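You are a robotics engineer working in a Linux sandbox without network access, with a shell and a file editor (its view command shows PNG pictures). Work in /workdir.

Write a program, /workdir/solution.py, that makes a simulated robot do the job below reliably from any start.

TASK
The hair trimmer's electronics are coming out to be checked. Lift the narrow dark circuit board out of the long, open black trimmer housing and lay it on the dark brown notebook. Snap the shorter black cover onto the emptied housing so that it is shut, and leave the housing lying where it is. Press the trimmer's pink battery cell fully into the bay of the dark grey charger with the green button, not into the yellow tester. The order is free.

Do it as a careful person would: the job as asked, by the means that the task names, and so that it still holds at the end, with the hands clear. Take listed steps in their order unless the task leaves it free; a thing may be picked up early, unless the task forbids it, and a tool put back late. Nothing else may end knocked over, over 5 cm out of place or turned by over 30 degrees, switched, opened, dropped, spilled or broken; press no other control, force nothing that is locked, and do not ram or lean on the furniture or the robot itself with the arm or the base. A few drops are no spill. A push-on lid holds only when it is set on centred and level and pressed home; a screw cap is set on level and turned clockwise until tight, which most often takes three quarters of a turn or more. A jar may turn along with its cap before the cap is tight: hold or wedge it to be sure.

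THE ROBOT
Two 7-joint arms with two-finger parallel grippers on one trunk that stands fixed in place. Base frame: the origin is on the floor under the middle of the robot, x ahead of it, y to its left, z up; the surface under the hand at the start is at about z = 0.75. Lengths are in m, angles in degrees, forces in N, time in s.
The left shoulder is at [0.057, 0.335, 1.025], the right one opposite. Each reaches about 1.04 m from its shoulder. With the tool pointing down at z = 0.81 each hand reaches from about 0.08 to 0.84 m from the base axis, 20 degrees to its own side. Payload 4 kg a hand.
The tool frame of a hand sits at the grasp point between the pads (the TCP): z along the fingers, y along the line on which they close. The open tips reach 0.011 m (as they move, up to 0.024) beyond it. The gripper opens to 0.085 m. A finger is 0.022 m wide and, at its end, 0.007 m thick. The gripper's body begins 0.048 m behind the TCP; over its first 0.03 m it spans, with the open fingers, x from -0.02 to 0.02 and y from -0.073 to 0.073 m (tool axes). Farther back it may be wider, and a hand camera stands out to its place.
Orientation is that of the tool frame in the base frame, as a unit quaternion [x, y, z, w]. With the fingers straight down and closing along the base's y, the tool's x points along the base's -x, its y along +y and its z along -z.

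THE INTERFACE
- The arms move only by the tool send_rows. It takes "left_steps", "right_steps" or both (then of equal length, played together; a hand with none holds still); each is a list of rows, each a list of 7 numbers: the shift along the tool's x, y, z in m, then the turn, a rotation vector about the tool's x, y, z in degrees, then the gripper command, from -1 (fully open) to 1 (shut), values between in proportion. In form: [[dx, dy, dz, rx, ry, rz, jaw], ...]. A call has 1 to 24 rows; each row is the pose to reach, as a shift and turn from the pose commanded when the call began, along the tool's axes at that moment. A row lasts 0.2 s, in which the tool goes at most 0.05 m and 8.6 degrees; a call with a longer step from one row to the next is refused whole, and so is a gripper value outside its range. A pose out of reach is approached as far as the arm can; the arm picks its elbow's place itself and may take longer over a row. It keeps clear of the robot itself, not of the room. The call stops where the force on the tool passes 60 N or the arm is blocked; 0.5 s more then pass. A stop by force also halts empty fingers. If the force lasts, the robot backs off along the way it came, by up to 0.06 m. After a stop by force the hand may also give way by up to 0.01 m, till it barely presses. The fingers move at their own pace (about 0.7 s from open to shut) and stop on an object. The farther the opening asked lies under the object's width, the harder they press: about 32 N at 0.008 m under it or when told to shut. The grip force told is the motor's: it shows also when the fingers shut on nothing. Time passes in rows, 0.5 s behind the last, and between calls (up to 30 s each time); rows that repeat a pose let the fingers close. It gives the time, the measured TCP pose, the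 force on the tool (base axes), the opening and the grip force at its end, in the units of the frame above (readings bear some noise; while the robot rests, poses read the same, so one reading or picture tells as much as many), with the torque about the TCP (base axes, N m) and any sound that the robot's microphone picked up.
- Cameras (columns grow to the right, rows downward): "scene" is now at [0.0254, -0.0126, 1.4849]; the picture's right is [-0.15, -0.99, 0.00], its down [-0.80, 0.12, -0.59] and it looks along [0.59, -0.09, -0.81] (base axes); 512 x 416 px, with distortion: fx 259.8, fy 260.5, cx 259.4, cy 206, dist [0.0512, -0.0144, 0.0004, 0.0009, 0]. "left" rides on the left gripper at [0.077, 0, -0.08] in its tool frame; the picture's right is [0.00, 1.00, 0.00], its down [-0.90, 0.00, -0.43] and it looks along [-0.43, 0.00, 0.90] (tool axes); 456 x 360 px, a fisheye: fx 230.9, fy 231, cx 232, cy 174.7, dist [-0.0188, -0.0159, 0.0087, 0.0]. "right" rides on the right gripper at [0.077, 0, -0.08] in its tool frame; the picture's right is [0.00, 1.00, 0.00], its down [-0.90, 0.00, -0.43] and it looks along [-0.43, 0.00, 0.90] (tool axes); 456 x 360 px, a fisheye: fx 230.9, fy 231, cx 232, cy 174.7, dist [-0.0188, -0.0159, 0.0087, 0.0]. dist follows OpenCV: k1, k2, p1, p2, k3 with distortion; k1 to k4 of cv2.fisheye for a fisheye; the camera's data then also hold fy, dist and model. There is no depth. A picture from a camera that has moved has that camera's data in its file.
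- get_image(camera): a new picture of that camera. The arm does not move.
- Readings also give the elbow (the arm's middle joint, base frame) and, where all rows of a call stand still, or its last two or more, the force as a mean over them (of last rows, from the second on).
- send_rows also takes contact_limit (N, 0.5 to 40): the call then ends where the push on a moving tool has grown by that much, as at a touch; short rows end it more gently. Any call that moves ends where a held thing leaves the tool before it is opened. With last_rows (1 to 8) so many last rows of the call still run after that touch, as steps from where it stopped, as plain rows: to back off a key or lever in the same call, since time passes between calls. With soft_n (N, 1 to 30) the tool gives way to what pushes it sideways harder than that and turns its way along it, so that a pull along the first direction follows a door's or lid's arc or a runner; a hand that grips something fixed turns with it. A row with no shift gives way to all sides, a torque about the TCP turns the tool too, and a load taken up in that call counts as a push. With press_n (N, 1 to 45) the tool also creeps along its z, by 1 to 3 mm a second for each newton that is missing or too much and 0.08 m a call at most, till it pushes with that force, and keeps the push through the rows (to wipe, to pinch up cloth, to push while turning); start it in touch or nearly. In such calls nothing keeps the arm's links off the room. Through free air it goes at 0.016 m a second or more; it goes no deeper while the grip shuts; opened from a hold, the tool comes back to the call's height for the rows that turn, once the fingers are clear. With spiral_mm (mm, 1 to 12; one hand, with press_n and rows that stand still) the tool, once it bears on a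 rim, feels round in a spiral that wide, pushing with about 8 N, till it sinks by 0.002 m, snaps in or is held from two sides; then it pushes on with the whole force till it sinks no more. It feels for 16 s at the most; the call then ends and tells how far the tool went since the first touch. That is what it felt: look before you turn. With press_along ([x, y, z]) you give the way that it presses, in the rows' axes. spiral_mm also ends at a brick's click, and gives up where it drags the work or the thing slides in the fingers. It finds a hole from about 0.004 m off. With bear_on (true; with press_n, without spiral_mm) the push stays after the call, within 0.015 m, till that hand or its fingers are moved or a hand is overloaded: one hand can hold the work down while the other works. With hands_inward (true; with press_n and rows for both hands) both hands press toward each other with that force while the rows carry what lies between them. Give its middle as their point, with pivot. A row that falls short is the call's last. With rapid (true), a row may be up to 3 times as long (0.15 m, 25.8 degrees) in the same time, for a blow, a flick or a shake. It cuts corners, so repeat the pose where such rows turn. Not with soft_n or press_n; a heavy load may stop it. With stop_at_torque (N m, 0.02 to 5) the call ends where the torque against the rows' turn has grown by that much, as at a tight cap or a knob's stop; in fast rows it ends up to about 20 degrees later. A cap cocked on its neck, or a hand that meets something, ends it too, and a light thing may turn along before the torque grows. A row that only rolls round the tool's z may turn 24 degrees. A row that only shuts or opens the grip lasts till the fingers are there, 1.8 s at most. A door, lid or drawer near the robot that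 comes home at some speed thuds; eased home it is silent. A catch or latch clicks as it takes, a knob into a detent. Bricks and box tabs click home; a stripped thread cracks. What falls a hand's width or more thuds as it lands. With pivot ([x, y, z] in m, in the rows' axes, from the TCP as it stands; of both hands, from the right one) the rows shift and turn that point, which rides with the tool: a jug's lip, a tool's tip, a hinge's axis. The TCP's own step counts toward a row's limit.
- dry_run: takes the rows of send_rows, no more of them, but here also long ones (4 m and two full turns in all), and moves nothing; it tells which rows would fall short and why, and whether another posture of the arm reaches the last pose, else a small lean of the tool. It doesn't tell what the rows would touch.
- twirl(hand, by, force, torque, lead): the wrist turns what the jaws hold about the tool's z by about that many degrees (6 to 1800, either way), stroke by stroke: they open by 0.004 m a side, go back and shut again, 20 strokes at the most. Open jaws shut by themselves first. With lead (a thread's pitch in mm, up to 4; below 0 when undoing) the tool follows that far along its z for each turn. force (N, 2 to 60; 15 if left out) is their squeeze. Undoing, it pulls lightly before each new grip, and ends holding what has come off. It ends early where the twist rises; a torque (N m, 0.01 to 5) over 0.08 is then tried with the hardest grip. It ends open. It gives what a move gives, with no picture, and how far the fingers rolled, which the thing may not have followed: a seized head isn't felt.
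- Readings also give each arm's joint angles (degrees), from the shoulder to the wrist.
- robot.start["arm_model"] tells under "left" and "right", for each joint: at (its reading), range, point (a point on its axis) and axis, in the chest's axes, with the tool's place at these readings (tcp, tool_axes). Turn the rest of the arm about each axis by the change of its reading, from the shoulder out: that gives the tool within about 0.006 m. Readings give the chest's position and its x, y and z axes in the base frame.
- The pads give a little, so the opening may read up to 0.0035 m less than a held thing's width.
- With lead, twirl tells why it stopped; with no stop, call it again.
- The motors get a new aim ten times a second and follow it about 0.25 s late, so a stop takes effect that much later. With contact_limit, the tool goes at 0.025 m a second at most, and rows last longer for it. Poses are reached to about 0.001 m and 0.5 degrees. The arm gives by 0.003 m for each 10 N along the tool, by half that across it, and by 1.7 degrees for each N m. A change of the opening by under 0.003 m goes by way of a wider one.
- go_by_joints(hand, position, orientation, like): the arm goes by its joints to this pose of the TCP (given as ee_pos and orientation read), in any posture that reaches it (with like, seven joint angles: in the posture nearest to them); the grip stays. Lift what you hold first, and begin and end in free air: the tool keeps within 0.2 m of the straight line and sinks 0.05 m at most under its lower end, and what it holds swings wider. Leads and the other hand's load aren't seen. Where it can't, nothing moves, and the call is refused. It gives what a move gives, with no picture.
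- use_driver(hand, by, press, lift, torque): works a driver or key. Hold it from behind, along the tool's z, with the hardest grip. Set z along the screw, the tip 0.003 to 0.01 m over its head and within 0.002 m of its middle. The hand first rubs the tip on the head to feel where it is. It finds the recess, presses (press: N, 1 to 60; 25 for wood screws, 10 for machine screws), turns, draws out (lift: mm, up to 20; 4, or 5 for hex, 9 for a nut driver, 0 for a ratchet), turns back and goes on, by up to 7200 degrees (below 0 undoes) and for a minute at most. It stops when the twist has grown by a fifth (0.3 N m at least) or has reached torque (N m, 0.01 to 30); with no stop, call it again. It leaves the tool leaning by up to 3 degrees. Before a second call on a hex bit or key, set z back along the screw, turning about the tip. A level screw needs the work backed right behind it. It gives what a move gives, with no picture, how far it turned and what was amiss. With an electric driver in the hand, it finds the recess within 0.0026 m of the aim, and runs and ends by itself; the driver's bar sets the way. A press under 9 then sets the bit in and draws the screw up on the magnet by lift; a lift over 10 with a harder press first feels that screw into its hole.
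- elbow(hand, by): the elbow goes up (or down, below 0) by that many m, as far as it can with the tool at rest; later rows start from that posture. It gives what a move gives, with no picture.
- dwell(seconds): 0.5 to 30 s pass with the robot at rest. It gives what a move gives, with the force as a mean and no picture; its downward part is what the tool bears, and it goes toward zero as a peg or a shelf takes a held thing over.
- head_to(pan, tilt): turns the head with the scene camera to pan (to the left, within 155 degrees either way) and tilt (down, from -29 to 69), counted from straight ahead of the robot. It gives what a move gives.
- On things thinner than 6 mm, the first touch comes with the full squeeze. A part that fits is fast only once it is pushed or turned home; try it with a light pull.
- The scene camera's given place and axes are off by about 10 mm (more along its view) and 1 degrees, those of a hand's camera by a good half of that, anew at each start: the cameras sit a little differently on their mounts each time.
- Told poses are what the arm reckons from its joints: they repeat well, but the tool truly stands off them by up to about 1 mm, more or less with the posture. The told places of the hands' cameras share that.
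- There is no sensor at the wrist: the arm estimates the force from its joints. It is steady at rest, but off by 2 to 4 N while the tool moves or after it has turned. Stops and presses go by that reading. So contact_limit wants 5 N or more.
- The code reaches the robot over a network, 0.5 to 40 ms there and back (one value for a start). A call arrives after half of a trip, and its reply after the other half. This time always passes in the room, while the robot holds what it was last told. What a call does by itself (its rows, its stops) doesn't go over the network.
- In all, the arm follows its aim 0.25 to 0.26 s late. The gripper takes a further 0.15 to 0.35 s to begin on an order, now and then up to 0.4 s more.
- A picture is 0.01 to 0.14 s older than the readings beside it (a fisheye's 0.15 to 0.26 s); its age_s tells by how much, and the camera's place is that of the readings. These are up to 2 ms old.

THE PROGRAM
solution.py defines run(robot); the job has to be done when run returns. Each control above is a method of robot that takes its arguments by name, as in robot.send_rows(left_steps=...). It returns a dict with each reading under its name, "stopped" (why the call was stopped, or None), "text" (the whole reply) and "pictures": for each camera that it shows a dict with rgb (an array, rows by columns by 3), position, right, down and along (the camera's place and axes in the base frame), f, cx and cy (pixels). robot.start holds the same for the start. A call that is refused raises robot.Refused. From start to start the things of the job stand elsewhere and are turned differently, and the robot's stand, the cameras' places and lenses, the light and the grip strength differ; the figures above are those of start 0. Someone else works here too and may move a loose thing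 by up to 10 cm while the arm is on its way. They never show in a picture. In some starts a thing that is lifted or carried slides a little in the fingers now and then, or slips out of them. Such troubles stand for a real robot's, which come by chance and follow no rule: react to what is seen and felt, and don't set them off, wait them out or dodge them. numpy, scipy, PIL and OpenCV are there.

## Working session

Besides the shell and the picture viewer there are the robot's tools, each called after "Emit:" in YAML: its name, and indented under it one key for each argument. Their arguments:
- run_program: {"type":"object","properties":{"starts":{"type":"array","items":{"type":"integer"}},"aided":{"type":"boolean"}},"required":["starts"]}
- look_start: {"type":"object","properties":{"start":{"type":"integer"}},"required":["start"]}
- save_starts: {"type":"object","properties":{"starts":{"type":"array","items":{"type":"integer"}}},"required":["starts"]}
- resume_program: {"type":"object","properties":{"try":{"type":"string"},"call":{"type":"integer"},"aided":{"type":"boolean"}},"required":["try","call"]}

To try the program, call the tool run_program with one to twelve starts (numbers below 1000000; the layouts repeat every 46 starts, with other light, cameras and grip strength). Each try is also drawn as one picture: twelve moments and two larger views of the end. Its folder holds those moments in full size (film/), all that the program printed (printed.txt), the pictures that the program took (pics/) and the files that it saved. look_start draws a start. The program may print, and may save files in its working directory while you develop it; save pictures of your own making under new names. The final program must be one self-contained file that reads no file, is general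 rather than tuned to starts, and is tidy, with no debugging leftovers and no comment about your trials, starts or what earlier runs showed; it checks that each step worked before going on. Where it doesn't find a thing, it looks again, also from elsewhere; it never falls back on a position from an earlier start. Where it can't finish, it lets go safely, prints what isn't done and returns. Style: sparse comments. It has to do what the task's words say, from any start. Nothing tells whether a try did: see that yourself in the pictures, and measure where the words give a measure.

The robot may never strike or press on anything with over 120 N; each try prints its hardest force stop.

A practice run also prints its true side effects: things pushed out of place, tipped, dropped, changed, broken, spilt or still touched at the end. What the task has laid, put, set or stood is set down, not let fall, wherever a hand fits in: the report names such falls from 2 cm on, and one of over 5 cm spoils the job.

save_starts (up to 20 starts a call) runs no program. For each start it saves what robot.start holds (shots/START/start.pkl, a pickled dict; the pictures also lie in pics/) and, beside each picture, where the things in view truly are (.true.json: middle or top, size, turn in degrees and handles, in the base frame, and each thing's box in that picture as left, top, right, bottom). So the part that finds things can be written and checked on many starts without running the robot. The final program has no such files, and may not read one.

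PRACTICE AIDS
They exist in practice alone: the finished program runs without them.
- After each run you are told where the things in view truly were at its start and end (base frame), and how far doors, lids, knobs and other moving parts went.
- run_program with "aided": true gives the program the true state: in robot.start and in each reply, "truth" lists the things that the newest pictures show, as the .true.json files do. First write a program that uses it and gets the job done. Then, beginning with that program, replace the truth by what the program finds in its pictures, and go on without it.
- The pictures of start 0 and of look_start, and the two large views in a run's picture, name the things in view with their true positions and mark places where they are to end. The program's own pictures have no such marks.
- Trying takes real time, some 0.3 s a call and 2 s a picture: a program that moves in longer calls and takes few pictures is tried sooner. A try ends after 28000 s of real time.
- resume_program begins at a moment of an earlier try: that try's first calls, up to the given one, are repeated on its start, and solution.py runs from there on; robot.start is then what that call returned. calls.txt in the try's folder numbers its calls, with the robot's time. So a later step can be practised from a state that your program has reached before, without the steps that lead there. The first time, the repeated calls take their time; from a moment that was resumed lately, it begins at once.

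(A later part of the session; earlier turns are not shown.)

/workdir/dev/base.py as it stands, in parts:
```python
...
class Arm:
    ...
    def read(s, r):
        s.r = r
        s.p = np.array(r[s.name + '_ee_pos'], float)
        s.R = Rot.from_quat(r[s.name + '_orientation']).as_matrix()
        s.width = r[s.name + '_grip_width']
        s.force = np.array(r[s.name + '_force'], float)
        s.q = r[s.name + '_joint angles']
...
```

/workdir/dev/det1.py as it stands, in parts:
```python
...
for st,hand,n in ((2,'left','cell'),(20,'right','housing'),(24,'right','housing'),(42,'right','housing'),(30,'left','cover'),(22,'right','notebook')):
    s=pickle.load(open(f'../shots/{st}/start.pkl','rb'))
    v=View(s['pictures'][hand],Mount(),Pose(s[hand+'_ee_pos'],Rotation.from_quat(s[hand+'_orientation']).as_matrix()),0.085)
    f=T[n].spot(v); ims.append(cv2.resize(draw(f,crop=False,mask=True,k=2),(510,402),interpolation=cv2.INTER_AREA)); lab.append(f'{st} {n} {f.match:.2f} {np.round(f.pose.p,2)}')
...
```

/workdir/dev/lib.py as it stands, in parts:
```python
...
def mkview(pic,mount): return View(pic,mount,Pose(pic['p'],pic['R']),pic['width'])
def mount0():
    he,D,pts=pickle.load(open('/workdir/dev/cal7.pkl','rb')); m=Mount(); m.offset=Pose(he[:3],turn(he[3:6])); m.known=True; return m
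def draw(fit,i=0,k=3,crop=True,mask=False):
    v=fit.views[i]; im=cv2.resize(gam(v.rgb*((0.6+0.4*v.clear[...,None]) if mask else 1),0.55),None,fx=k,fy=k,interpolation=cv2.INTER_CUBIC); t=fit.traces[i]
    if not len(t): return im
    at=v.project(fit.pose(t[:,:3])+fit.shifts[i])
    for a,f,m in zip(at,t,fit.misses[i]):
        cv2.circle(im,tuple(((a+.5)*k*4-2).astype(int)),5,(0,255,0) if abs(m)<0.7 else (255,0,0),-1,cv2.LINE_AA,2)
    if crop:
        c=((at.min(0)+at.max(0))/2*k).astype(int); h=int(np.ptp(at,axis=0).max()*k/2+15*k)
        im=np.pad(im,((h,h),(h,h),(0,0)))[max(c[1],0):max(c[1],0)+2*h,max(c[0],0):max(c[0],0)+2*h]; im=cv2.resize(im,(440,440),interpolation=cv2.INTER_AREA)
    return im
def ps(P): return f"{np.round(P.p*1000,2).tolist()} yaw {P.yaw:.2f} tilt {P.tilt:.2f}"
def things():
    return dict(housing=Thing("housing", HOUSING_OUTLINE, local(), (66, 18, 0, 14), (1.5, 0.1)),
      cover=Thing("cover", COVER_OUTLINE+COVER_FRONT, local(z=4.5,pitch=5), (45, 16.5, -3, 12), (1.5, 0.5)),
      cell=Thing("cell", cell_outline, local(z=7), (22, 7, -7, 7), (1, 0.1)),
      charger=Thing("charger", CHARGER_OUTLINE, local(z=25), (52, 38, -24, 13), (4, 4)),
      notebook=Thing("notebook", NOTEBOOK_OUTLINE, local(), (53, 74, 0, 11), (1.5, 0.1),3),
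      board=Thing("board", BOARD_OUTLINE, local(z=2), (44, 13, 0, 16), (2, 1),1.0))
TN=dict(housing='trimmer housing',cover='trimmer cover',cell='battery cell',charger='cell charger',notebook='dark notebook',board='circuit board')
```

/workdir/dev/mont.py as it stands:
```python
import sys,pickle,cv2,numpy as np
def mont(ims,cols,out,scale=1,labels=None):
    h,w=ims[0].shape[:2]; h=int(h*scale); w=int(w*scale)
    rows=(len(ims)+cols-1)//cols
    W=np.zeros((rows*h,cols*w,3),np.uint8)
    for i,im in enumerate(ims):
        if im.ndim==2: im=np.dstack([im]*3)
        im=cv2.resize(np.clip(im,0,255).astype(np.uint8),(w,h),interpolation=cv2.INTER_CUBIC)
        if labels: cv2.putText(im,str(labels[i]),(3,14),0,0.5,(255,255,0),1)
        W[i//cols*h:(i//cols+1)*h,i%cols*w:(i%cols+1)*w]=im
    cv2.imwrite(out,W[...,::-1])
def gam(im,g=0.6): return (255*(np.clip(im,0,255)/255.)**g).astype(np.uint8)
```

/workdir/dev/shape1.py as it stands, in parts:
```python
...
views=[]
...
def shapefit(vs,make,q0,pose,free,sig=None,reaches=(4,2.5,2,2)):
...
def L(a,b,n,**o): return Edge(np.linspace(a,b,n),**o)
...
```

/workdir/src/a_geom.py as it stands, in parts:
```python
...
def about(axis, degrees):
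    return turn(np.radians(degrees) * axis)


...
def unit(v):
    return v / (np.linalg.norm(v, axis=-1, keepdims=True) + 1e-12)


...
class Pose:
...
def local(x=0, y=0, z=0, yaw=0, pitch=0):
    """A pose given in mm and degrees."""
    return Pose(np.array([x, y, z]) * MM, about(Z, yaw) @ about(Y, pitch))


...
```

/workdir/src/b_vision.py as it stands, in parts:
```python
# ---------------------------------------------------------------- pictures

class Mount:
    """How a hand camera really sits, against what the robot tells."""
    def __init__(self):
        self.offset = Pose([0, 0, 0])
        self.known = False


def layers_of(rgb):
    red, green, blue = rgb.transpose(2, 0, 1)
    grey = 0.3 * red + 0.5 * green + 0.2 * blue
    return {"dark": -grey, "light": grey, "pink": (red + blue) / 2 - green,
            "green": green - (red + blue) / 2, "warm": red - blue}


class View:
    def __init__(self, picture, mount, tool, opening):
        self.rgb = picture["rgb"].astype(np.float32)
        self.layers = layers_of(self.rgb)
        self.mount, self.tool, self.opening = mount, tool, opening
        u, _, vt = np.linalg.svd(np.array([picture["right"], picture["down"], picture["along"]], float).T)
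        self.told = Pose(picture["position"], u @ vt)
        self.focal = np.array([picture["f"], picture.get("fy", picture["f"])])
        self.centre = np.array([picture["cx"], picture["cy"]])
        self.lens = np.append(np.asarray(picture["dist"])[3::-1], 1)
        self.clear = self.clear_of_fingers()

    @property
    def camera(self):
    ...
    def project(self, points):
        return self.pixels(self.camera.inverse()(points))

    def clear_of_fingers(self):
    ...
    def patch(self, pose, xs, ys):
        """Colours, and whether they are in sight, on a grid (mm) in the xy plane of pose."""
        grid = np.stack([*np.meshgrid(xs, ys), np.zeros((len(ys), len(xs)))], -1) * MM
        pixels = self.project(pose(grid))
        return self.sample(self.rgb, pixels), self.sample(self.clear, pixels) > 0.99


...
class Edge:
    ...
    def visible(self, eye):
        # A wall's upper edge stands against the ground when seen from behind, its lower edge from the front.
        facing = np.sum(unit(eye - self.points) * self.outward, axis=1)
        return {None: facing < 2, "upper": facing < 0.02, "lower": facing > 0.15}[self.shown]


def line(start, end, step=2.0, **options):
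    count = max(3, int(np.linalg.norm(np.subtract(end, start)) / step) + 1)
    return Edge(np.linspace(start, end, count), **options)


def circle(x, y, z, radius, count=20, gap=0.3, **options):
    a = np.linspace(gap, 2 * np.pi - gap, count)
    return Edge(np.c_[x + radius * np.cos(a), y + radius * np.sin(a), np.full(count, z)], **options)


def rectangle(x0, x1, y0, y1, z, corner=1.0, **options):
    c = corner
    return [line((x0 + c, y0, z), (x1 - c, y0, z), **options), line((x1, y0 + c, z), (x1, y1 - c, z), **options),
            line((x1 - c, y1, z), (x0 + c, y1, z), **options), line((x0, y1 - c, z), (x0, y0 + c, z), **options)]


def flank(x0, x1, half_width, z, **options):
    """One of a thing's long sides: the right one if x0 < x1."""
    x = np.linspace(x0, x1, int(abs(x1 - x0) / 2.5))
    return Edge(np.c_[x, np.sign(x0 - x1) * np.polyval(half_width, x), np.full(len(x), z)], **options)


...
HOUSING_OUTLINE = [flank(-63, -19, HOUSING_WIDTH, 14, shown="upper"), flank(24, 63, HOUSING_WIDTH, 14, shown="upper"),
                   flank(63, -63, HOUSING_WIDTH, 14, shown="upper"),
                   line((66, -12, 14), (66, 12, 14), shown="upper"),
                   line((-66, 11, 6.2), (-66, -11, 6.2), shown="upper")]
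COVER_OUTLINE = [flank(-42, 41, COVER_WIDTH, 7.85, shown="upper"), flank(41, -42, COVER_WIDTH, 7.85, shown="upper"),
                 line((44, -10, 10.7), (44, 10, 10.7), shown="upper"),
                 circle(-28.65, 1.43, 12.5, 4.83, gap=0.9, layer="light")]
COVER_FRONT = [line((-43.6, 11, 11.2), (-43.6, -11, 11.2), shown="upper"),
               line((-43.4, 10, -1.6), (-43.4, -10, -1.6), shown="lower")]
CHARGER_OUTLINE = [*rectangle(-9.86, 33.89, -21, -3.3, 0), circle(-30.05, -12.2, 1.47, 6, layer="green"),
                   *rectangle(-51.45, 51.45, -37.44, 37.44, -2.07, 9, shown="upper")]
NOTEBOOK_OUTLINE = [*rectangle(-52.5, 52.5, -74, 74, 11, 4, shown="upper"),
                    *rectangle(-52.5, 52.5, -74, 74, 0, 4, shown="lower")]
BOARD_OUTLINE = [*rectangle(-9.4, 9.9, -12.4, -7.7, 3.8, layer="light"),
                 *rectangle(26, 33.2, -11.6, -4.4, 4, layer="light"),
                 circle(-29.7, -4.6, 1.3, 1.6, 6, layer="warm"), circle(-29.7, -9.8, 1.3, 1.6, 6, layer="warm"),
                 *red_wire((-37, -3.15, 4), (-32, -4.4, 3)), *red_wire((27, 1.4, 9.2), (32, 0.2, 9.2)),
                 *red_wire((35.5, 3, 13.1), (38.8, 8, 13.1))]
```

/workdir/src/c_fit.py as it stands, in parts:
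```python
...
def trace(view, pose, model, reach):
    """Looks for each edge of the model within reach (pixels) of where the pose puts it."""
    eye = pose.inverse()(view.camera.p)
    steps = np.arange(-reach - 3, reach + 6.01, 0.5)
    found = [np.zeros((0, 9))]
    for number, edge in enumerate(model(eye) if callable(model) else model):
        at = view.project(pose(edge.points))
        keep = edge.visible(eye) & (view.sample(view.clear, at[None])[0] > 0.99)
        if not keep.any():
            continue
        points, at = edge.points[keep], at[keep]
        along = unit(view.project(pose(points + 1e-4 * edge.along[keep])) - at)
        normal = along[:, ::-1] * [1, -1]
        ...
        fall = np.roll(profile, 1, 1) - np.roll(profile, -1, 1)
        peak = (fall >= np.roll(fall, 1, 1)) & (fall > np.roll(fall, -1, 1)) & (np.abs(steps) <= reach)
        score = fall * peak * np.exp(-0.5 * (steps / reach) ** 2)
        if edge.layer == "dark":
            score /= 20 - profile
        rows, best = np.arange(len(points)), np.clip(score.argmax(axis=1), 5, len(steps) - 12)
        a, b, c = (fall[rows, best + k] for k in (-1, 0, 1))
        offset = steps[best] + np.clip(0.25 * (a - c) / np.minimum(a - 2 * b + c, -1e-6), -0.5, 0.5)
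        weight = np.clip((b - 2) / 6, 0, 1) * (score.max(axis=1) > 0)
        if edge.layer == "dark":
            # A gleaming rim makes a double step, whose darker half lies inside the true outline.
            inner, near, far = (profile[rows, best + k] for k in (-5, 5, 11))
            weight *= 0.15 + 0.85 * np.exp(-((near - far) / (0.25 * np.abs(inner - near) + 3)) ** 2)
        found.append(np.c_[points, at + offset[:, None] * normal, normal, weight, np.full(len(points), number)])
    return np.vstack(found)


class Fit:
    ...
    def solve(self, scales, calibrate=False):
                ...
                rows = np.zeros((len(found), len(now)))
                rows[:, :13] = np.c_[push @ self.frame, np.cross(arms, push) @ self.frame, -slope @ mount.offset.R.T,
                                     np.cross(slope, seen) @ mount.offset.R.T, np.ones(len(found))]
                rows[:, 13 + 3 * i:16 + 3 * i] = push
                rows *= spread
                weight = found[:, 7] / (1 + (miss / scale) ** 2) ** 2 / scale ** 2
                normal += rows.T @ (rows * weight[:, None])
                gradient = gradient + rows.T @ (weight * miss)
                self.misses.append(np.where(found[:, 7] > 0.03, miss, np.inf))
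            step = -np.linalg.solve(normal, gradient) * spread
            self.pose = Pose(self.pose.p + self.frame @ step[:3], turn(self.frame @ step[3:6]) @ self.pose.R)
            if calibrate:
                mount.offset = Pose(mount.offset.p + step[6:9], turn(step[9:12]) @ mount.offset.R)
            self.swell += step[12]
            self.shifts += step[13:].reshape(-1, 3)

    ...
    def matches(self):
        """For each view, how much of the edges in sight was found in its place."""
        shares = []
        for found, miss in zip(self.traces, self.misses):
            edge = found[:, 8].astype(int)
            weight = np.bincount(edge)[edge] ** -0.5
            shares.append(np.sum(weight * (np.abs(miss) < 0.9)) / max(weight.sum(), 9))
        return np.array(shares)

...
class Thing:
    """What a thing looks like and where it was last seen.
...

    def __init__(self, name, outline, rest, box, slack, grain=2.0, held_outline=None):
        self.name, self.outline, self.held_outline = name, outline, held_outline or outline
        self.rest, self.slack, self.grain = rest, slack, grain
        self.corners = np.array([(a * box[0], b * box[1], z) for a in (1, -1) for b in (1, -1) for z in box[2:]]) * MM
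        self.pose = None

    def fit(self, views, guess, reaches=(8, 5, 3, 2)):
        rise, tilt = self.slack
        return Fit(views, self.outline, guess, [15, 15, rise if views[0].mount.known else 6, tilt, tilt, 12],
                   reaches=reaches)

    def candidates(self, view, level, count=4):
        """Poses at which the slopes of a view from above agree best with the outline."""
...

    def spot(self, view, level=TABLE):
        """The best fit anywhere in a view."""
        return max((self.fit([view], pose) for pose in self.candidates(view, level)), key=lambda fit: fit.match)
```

View /workdir/dev/a.png

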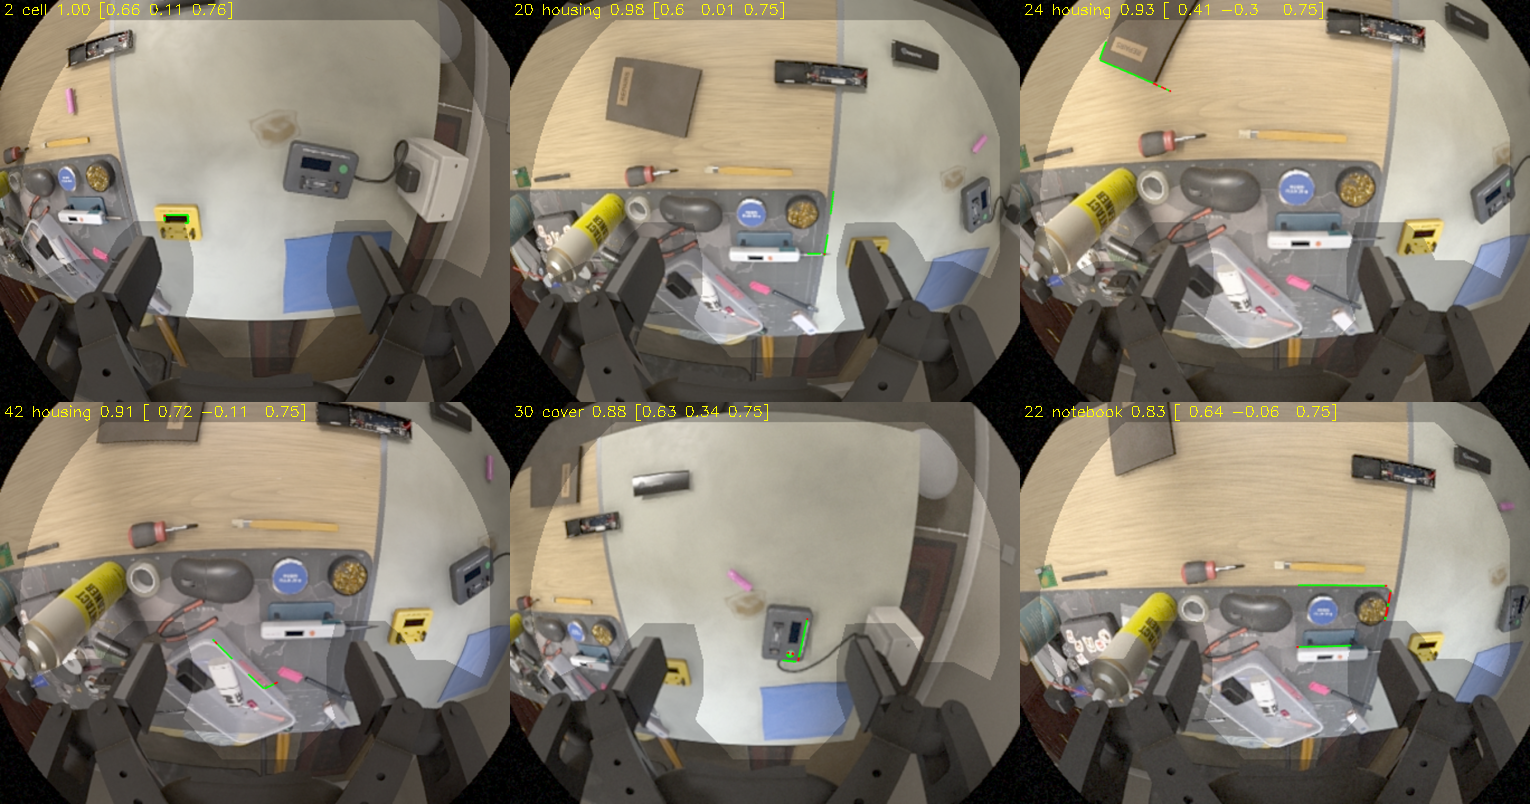

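```bash
cd /workdir/dev && cat > shape7.py <<'E'
from shape1 import *
Hp=Pose([0.37055,0.00119,0.751],about(Z,90.5))
def hous(q):
    w=(-4e-5,-0.0255,q[0])
    return [flank(-58,60,w,q[1],shown='lower'),flank(60,-58,w,q[1],shown='lower'),L((q[2],-9,q[3]),(q[2],9,q[3]),10,shown='lower'),L((q[4],9,q[5]),(q[4],-9,q[5]),10,shown='lower')]
q,p=shapefit(views[:21],hous,[15,1,66,1,-66,1],Hp,np.zeros(6),reaches=(6,4,3,2))
f=Fit([views[i] for i in (1,2,4,5,7,8,10,11)],hous(q)+HOUSING_OUTLINE,Hp,[1,1,1,0,0,1],reaches=(3,2)); print(f.matches.round(2)); ims=[draw(f,i) for i in range(4)]
Cp=Pose([0.32075,0.15098,0.755],about(Z,90.05)@about(Y,5))
def cov(q):
    w=(2.4e-5,-0.0193,q[0])
    return [flank(-40,40,w,q[1],shown='lower'),flank(40,-40,w,q[1],shown='lower'),L((q[2],-9,q[3]),(q[2],9,q[3]),10,shown='lower')]
q,p=shapefit(views[21:35],cov,[15.5,0,44,0],Cp,np.zeros(6),reaches=(6,4,3,2))
f=Fit([views[i] for i in (24,26,28,30,32,34)],cov(q)+COVER_OUTLINE+COVER_FRONT,Cp,[1,1,1,0,0,1],reaches=(3,2)); print(f.matches.round(2)); ims+=[draw(f,i) for i in range(4)]
Kp=Pose([0.60657,0.36236,0.77537],about(Z,17.8))
def ch(q):
    return [L((-42,-q[0],q[2]),(42,-q[0],q[2]),20,shown='lower'),L((q[1],-28,q[2]),(q[1],28,q[2]),15,shown='lower'),L((42,q[0],q[2]),(-42,q[0],q[2]),20,shown='lower'),L((-q[1],28,q[2]),(-q[1],-28,q[2]),15,shown='lower')]
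q,p=shapefit(views[39:],ch,[37.5,51.5,-21],Kp,np.zeros(6),reaches=(6,4,3,2))
f=Fit([views[i] for i in (40,42,44,46)],ch(q)+CHARGER_OUTLINE,Kp,[1,1,1,0,0,1],reaches=(3,2)); print(f.matches.round(2)); ims+=[draw(f,i) for i in range(4)]
mont(ims,4,'a.png',0.8)
E
python shape7.py
```

```text
med 0.136 q [13.352, 0.294, 66.0, 1.0, -66.0, 1.0] [370.55, 1.19, 751.0] yaw 90.50 tilt 0.00
{1: (170, 0.03, 0.12), 0: (152, 0.0, 0.21)}
[0.67 0.85 0.73 0.91 0.84 0.66 0.73 0.69]
med 0.106 q [13.662, -1.691, 44.0, 0.0] [320.75, 150.98, 755.0] yaw 90.05 tilt 5.00
{0: (96, 0.0, 0.1), 1: (64, -0.02, 0.13)}
[0.83 0.61 0.58 0.87 0.63 0.72]
med 0.089 q [34.924, 48.514, -34.605] [606.57, 362.36, 775.37] yaw 17.80 tilt 0.00
{2: (40, 0.0, 0.16), 1: (15, 0.0, 0.17), 0: (20, 0.02, 0.08), 3: (15, 0.0, 0.08)}
[0.92 0.89 0.92 0.98]
```

View /workdir/dev/a.png

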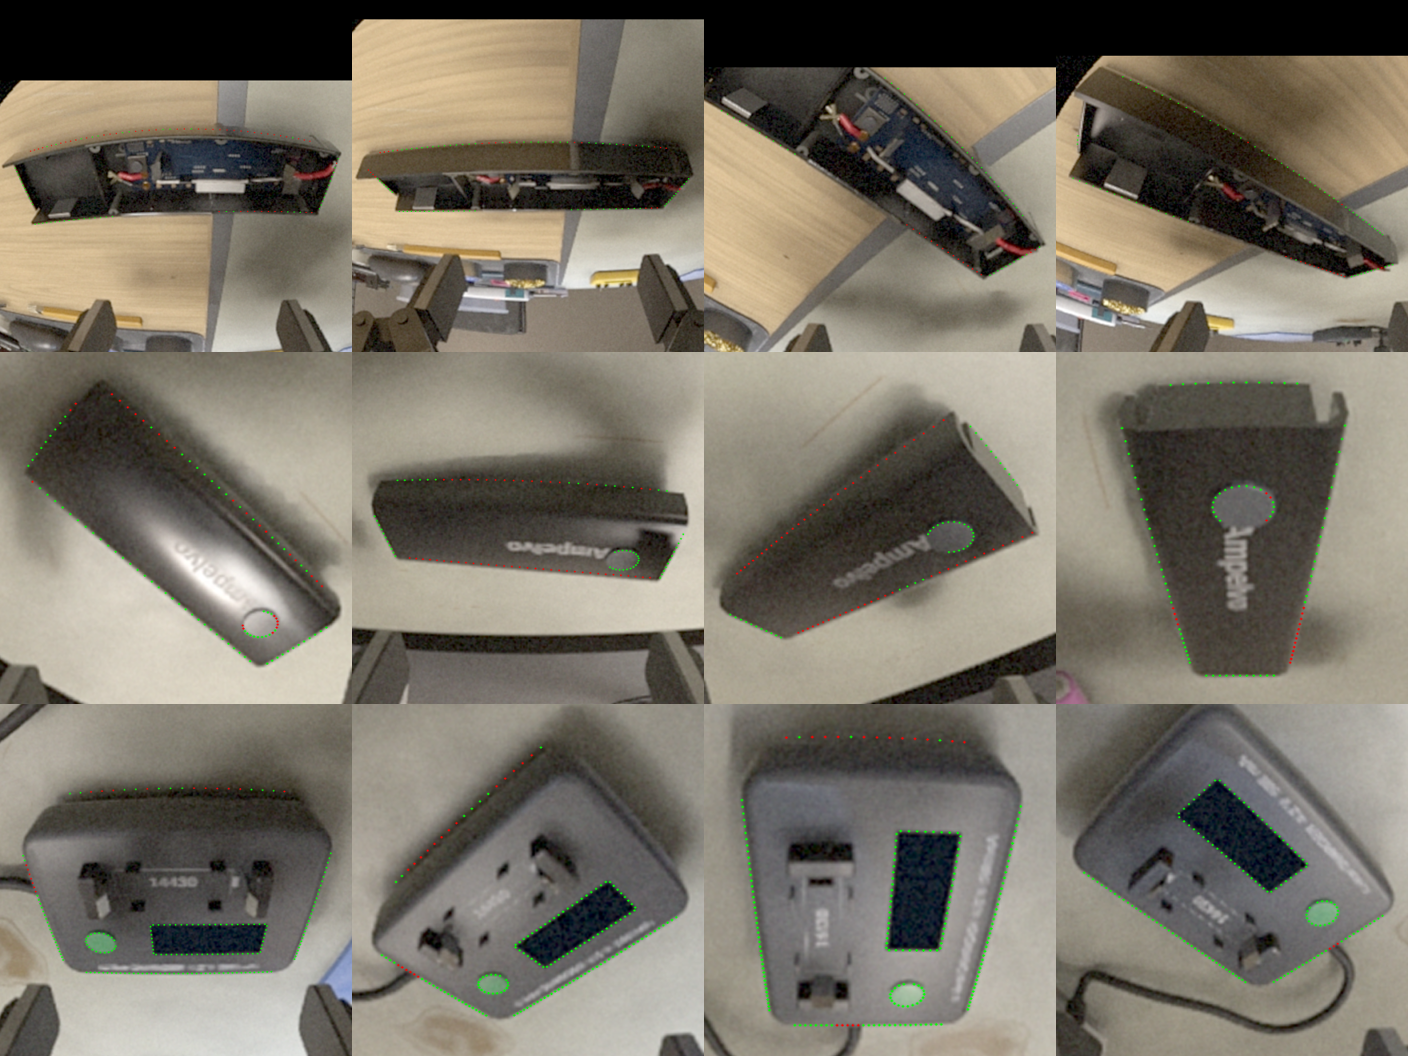

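```bash
cd /workdir && python - <<'E'
s=open('src/b_vision.py').read()
s=s.replace('''        return {None: facing < 2, "upper": facing < 0.02, "lower": facing > 0.15}[self.shown]''','''        return {None: facing < 2, "upper": facing < 0.03, "lower": facing > 0.12}[self.shown]''')
s=s.replace('''                   line((-66, 11, 6.2), (-66, -11, 6.2), shown="upper")]''','''                   line((-66, 11, 6.2), (-66, -11, 6.2), shown="upper"),
                   *rectangle(-66, 66, -13.8, 13.8, 0.5, 4, shown="lower")]''')
s=s.replace('''COVER_FRONT = [line((-43.6, 11, 11.2), (-43.6, -11, 11.2), shown="upper"),
               line((-43.4, 10, -1.6), (-43.4, -10, -1.6), shown="lower")]''','''COVER_REST = [line((-43.6, 11, 11.2), (-43.6, -11, 11.2), shown="upper"),
              *rectangle(-43.4, 43.4, -14.3, 14.3, -1.3, 4, shown="lower")]''')
s=s.replace('''"pink": (red + blue) / 2 - green,''','''"pink": np.maximum((red + blue) / 2 - green, -15),''')
s=s.replace('''z, corner=1.0, **options):
    c = corner
    return [line((x0 + c, y0, z), (x1 - c, y0, z), **options), line((x1, y0 + c, z), (x1, y1 - c, z), **options),
            line((x1 - c, y1, z), (x0 + c, y1, z), **options), line((x0, y1 - c, z), (x0, y0 + c, z), **options)]''','''z, corner=1.0, **options):
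    points = np.array([(x0, y0, z), (x1, y0, z), (x1, y1, z), (x0, y1, z)], float)
    return [line(a + corner * unit(b - a), b - corner * unit(b - a), **options)
            for a, b in zip(points, np.roll(points, -1, axis=0))]''')
open('src/b_vision.py','w').write(s)
s=open('src/c_fit.py').read()
s=s.replace("np.zeros((0, 9))","np.zeros((0, 10))")
s=s.replace('''        weight = np.clip((b - 2) / 6, 0, 1) * (score.max(axis=1) > 0)
''','''        sharp = (b > 3) & (score.max(axis=1) > 0)
        # Edges on the ground blur into the shadow.
        weight = sharp * np.clip((b - 2) / 6, 0, 1) * (0.1 if edge.shown == "lower" else 1)
        leeway = sharp * (2.0 if edge.shown == "lower" else 0.9)
''')
s=s.replace("normal, weight, np.full(len(points), number)])","normal, weight, leeway, np.full(len(b), number)])")
s=s.replace("self.misses.append(np.where(found[:, 7] > 0.03, miss, np.inf))","self.misses.append(miss)")
s=s.replace("found[:, 8].astype(int)","found[:, 9].astype(int)").replace("(np.abs(miss) < 0.9))","(np.abs(miss) < found[:, 8]))")
s=s.replace('''    def __init__(self, name, outline, rest, box, slack, grain=2.0, held_outline=None):
        self.name, self.outline, self.held_outline = name, outline, held_outline or outline
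        self.rest, self.slack, self.grain = rest, slack, grain
''','''    def __init__(self, name, outline, rest, box, slack, colour, grain=2.0, held_outline=None):
        self.name, self.outline, self.held_outline = name, outline, held_outline or outline
        self.rest, self.box, self.slack, self.colour, self.grain = rest, box, slack, colour, grain
''')
s=s[:s.index("    def spot(")]+'''    def likeness(self, fit):
        """The fit's match, or 0 where the colours are wrong or much of the thing is out of sight."""
        view, grid = fit.views[0], np.linspace(-1, 1, 11)
        middle = fit.pose @ local(z=np.mean(self.box[2:]))
        seen = view.patch(middle, grid * self.box[0], grid * self.box[1])[1]
        colours = view.patch(middle, 0.7 * grid * self.box[0], 0.6 * grid * self.box[1])[0].reshape(-1, 3)
        return fit.match * (seen.mean() > 0.75 and self.colour(colours / view.brightness))

    def spot(self, view, level=TABLE):
        """The best fit anywhere in a view."""
        return max((self.fit([view], pose) for pose in self.candidates(view, level)), key=self.likeness)


def is_dark(colours):
    return np.percentile(colours.mean(axis=1), 25) < 0.7


def is_pink(colours):
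    red, green, blue = np.median(colours, axis=0)
    return red > 1.25 * green and blue - green > 0.4 * (red - green)


'''
open('src/c_fit.py','w').write(s)
s=open('src/b_vision.py').read()
s=s.replace('''        self.clear = self.clear_of_fingers()
''','''        self.clear = self.clear_of_fingers()
        self.brightness = np.percentile(self.layers["light"][self.clear > 0], 75) + 1
''')
open('src/b_vision.py','w').write(s)
s=open('dev/lib.py').read()
s=s[:s.index("def things():")]+'''def things():
    return dict(housing=Thing("housing", HOUSING_OUTLINE, local(), (66, 18, 0, 14), (1.5, 0.1),is_dark),
      cover=Thing("cover", COVER_OUTLINE+COVER_REST, local(z=4.5,pitch=5), (45, 16.5, -3, 12), (1.5, 0.5),is_dark),
      cell=Thing("cell", cell_outline, local(z=7), (22, 7, -7, 7), (1, 0.1),is_pink),
      charger=Thing("charger", CHARGER_OUTLINE, local(z=25), (52, 38, -24, 13), (4, 4),is_dark),
      notebook=Thing("notebook", NOTEBOOK_OUTLINE, local(), (53, 74, 0, 11), (1.5, 0.1),is_dark,3),
      board=Thing("board", BOARD_OUTLINE, local(z=2), (44, 13, 0, 16), (2, 1),is_dark,1.0))
TN=dict(housing='trimmer housing',cover='trimmer cover',cell='battery cell',charger='cell charger',notebook='dark notebook',board='circuit board')
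'''
s=s.replace("(0,255,0) if abs(m)<0.7","(0,255,0) if abs(m)<f[8]")
open('dev/lib.py','w').write(s)
E
cd dev && cat > det0.py <<'E'
from lib import *
import time
T=things(); good={n:[] for n in T}; bad={n:[] for n in T}; col={n:[] for n in T}
for st in range(int(sys.argv[1]),60,2):
    s=pickle.load(open(f'../shots/{st}/start.pkl','rb'))
    tr={}
    for c in ('scene','left','right'):
        for t in json.load(open(f'../shots/{st}/pics/000_{c}.true.json'))['things']: tr[t['name']]=t
    for hand,names in (('left',('charger','cell','cover')),('right',('housing','notebook','cell','cover'))):
        v=View(s['pictures'][hand],Mount(),Pose(s[hand+'_ee_pos'],Rotation.from_quat(s[hand+'_orientation']).as_matrix()),0.085)
        for n in names:
            f=T[n].spot(v); t=tr.get(TN[n]); c=None
            if t: c=np.array(t['centre'])
            elif n=='cover' and TN['housing'] in tr: c=np.array(tr[TN['housing']]['centre'])+[-0.05,0.15,0]
            if c is None: continue
            ok=np.linalg.norm(f.pose.p[:2]-c[:2])<0.03; l=T[n].likeness(f)
            (good if ok else bad)[n].append((round(float(l),2),round(float(f.match),2),st,hand[0]))
            if ok:
                g=np.linspace(-1,1,11); b=T[n].box; C=v.patch(f.pose@local(z=np.mean(b[2:])),.7*g*b[0],.6*g*b[1])[0].reshape(-1,3)/v.brightness
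                r,g_,b_=np.median(C,0); col[n].append((np.percentile(C.mean(1),25),r/g_,(b_-g_)/(r-g_+1e-6)))
for n in T:
    if good[n]: print(n,len(good[n]),'GOOD',sorted(good[n])[:6],'\n    BAD',sorted(bad[n])[::-1][:6],'\n    col',np.min(col[n],0).round(2),np.max(col[n],0).round(2))
E
(OMP_NUM_THREADS=1 python det0.py 0 > /tmp/d0 &  OMP_NUM_THREADS=1 python det0.py 1 > /tmp/d1; wait); cat /tmp/d0 /tmp/d1
```

```text
housing 28 GOOD [(0.74, 0.74, 32, 'r'), (0.8, 0.8, 14, 'r'), (0.82, 0.82, 58, 'r'), (0.87, 0.87, 12, 'r'), (0.88, 0.88, 0, 'r'), (0.88, 0.88, 34, 'r')] 
    BAD [(0.74, 0.74, 42, 'r'), (0.62, 0.62, 2, 'r')] 
    col [ 0.11  1.   -1.87] [ 0.18  1.19 18.4 ]
cover 26 GOOD [(0.55, 0.55, 50, 'l'), (0.69, 0.69, 46, 'l'), (0.73, 0.73, 4, 'l'), (0.75, 0.75, 56, 'l'), (0.81, 0.81, 54, 'l'), (0.88, 0.88, 52, 'l')] 
    BAD [(1.0, 1.0, 10, 'r'), (0.91, 0.91, 16, 'r'), (0.88, 0.88, 22, 'r'), (0.84, 0.84, 58, 'r'), (0.83, 0.83, 48, 'r'), (0.83, 0.83, 38, 'r')] 
    col [ 0.09  1.   -2.9 ] [ 0.46  1.19 38.95]
cell 40 GOOD [(0.79, 0.79, 52, 'l'), (0.87, 0.87, 2, 'l'), (0.98, 0.98, 40, 'r'), (0.98, 0.98, 46, 'r'), (1.0, 1.0, 0, 'l'), (1.0, 1.0, 2, 'r')] 
    BAD [(0.0, 1.0, 56, 'r'), (0.0, 1.0, 50, 'r'), (0.0, 1.0, 44, 'r'), (0.0, 1.0, 36, 'r'), (0.0, 1.0, 30, 'r'), (0.0, 1.0, 28, 'r')] 
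    col [0.65 1.66 0.45] [1.07 2.25 0.77]
charger 19 GOOD [(0.87, 0.87, 10, 'l'), (0.88, 0.88, 56, 'l'), (0.9, 0.9, 50, 'l'), (0.93, 0.93, 44, 'l'), (0.96, 0.96, 12, 'l'), (0.96, 0.96, 20, 'l')] 
    BAD [(0.54, 0.54, 40, 'l')] 
    col [  0.18   0.88 -34.26] [0.32 1.02 1.6 ]
notebook 16 GOOD [(0.75, 0.75, 18, 'r'), (0.76, 0.76, 50, 'r'), (0.78, 0.78, 26, 'r'), (0.82, 0.82, 52, 'r'), (0.98, 0.98, 6, 'r'), (0.98, 0.98, 32, 'r')] 
    BAD [(0.85, 0.85, 48, 'r'), (0.84, 0.84, 16, 'r'), (0.83, 0.83, 22, 'r'), (0.81, 0.81, 58, 'r'), (0.81, 0.81, 34, 'r'), (0.8, 0.8, 54, 'r')] 
    col [ 0.33  1.17 -1.25] [ 0.51  1.25 -0.8 ]
housing 29 GOOD [(0.74, 0.74, 29, 'r'), (0.83, 0.83, 25, 'r'), (0.86, 0.86, 15, 'r'), (0.86, 0.86, 27, 'r'), (0.87, 0.87, 37, 'r'), (0.92, 0.92, 11, 'r')] 
    BAD [(0.72, 0.72, 57, 'r')] 
    col [  0.11   0.91 -14.75] [0.22 1.17 5.5 ]
cover 22 GOOD [(0.68, 0.68, 37, 'l'), (0.81, 0.81, 13, 'l'), (0.81, 0.81, 51, 'l'), (0.96, 0.96, 37, 'r'), (0.98, 0.98, 55, 'r'), (0.99, 0.99, 13, 'r')] 
    BAD [(0.96, 0.96, 11, 'l'), (0.85, 0.85, 21, 'r'), (0.84, 0.84, 19, 'l'), (0.83, 0.83, 49, 'r'), (0.83, 0.83, 9, 'l'), (0.82, 0.82, 45, 'r')] 
    col [ 0.09  1.04 -1.98] [ 0.38  1.26 -0.59]
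cell 38 GOOD [(0.77, 0.77, 15, 'l'), (0.83, 0.83, 13, 'l'), (0.98, 0.98, 55, 'r'), (0.99, 0.99, 37, 'l'), (1.0, 1.0, 1, 'l'), (1.0, 1.0, 3, 'l')] 
    BAD [(1.0, 1.0, 45, 'r'), (0.0, 1.0, 59, 'r'), (0.0, 1.0, 57, 'r'), (0.0, 1.0, 41, 'r'), (0.0, 1.0, 39, 'r'), (0.0, 1.0, 35, 'r')] 
    col [0.68 1.6  0.48] [1.13 2.23 0.74]
charger 18 GOOD [(0.4, 0.4, 11, 'l'), (0.82, 0.82, 19, 'l'), (0.93, 0.93, 35, 'l'), (0.93, 0.93, 43, 'l'), (0.96, 0.96, 41, 'l'), (0.97, 0.97, 33, 'l')] 
    BAD [(0.49, 0.49, 23, 'l')] 
    col [  0.19   0.96 -12.1 ] [2.900000e-01 1.060000e+00 2.325084e+04]
notebook 15 GOOD [(0.79, 0.79, 23, 'r'), (0.82, 0.82, 33, 'r'), (0.98, 0.98, 43, 'r'), (1.0, 1.0, 3, 'r'), (1.0, 1.0, 7, 'r'), (1.0, 1.0, 9, 'r')] 
    BAD [(0.97, 0.97, 47, 'r'), (0.95, 0.95, 53, 'r'), (0.8, 0.8, 15, 'r'), (0.79, 0.79, 17, 'r'), (0.77, 0.77, 1, 'r'), (0.74, 0.74, 5, 'r')] 
    col [ 0.27  1.15 -1.49] [ 0.55  1.27 -0.74]
```

```bash
cd /workdir/dev && cat > det1.py <<'E'
from lib import *
T=things(); ims=[]; lab=[]
for st,hand,n in ((10,'right','cover'),(16,'right','cover'),(11,'left','cover'),(45,'right','cell'),(47,'right','notebook'),(48,'right','notebook')):
    s=pickle.load(open(f'../shots/{st}/start.pkl','rb'))
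    v=View(s['pictures'][hand],Mount(),Pose(s[hand+'_ee_pos'],Rotation.from_quat(s[hand+'_orientation']).as_matrix()),0.085)
    f=T[n].spot(v); ims.append(cv2.resize(draw(f,crop=False,mask=True,k=2),(510,402),interpolation=cv2.INTER_AREA)); lab.append(f'{st} {n} {f.match:.2f} {np.round(f.pose.p,3)}')
mont(ims,3,'a.png',1,lab)
E
python det1.py
```

```text
(no output)
```

View /workdir/dev/a.png

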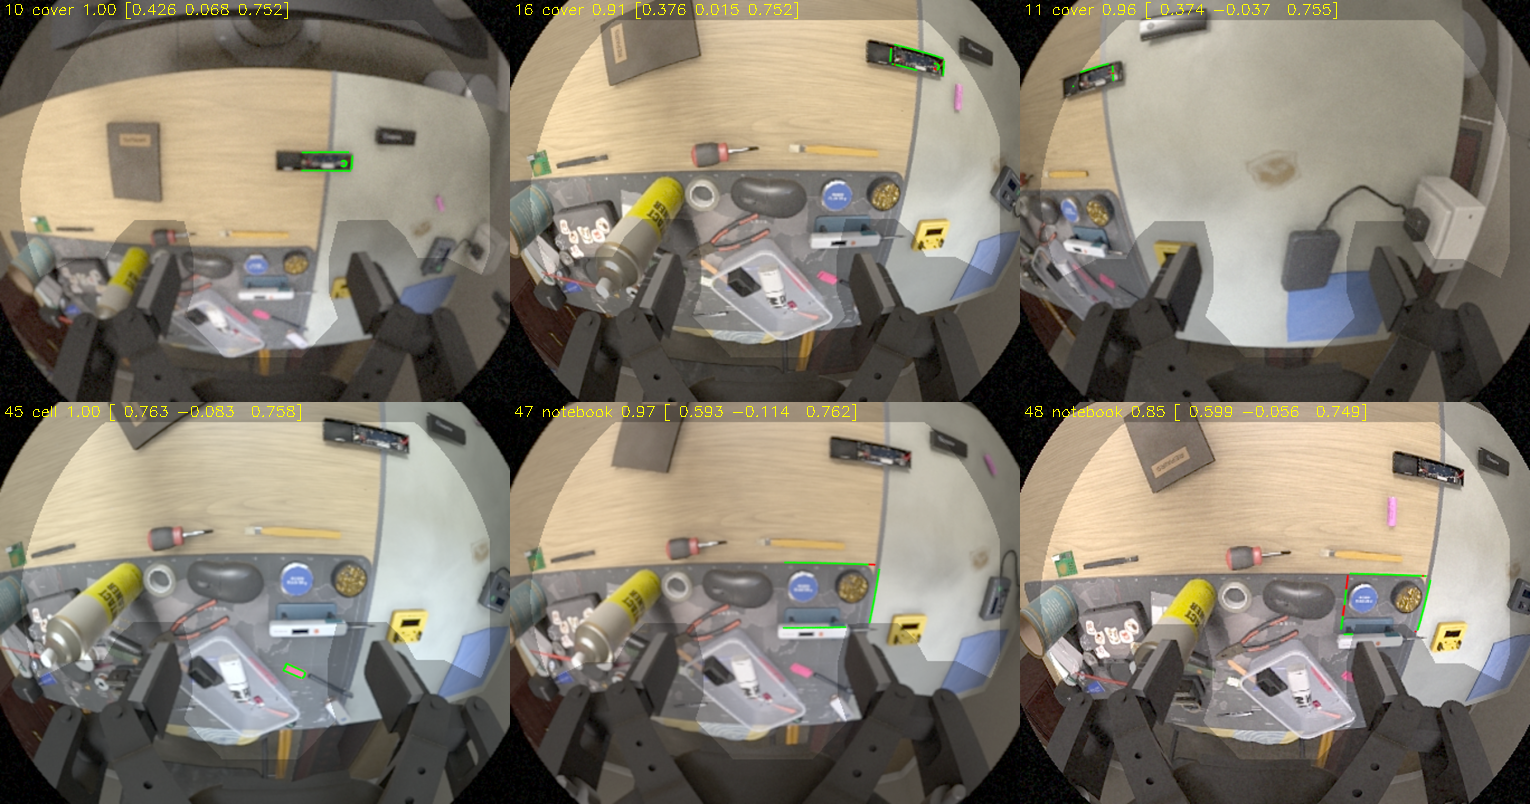

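```bash
cd /workdir/dev && cat > st.py <<'E'
from lib import *
P=[];
gaps=[]
def poly(c,l,w,yaw): return (np.array([[l,w,0],[l,-w,0],[-l,-w,0],[-l,w,0]])*MM@about(Z,yaw).T+c)[:,:2]
def dist(A,B):
    t=np.linspace(0,1,30)[:,None]; a=np.vstack([p+(q-p)*t for p,q in zip(A,np.roll(A,1,0))]); b=np.vstack([p+(q-p)*t for p,q in zip(B,np.roll(B,1,0))])
    return np.linalg.norm(a[:,None]-b,axis=2).min()*1000
for st in range(60):
    s=pickle.load(open(f'../shots/{st}/start.pkl','rb'))
    P.append(s['left_ee_pos']+s['right_ee_pos']+[Pose([0,0,0],Rotation.from_quat(s[h+'_orientation']).as_matrix()).yaw for h in ('left','right')]+[s['left_joint angles'][6],s['right_joint angles'][6]]+list(s['chest position']))
    tr={}
    for c in ('scene','left','right'):
        for t in json.load(open(f'../shots/{st}/pics/000_{c}.true.json'))['things']: tr[t['name']]=t
    if st<46 and 'battery cell' in tr and 'trimmer housing' in tr:
        h=np.array(tr['trimmer housing']['centre']); c=tr['battery cell']; C=poly(c['centre'],22,7,c['yaw'])
        o=[dist(C,poly(h,66,17,90)),dist(C,poly(h+[-.05,.15,0],44,16,90))]
        n=tr.get('dark notebook'); o.append(dist(C,poly(n['centre'],52,74,n['yaw'])) if n else 999); o.append(dist(poly(h,66,17,90),poly(n['centre'],52,74,n['yaw'])) if n else 999)
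        k=tr.get('cell charger'); o.append(dist(C,poly(k['centre'],52,38,k['yaw'])) if k else 999)
        gaps.append(o)
P=np.array(P); print(P.min(0).round(2)); print(P.max(0).round(2)); print(np.sort(np.array(gaps),0)[:4].round())
S=pickle.load(open('../runs/007_start0/shots.pkl','rb')); m=mount0()
ims=[]
for i in (43,45,47,49,51,52):
    v=mkview(S[i],m); im=gam(v.rgb).copy()
    for z,col in ((0.80,(255,0,0)),(0.85,(0,255,0))):
        for x in (0.53,0.62):
            for y in (0.5,0.55): cv2.circle(im,tuple(v.project(np.array([x,y,z])).astype(int)),2,col,-1)
    ims.append(im)
mont(ims,3,'a.png')
E
python st.py
```

```text
[ 3.500e-01  1.400e-01  9.900e-01  3.700e-01 -2.500e-01  9.900e-01
 -1.100e-01 -1.100e-01 -1.629e+02  1.315e+02 -0.000e+00 -0.000e+00
  1.020e+00]
[5.500e-01 4.600e-01 1.090e+00 5.400e-01 2.000e-02 1.090e+00 2.300e-01
 2.300e-01 1.690e+02 1.464e+02 0.000e+00 0.000e+00 1.020e+00]
[[ 18.  23.  53.  15.  19.]
 [ 23.  23.  93.  19.  37.]
 [ 27.  25.  95.  25.  46.]
 [ 32.  34. 128.  26.  49.]]
```

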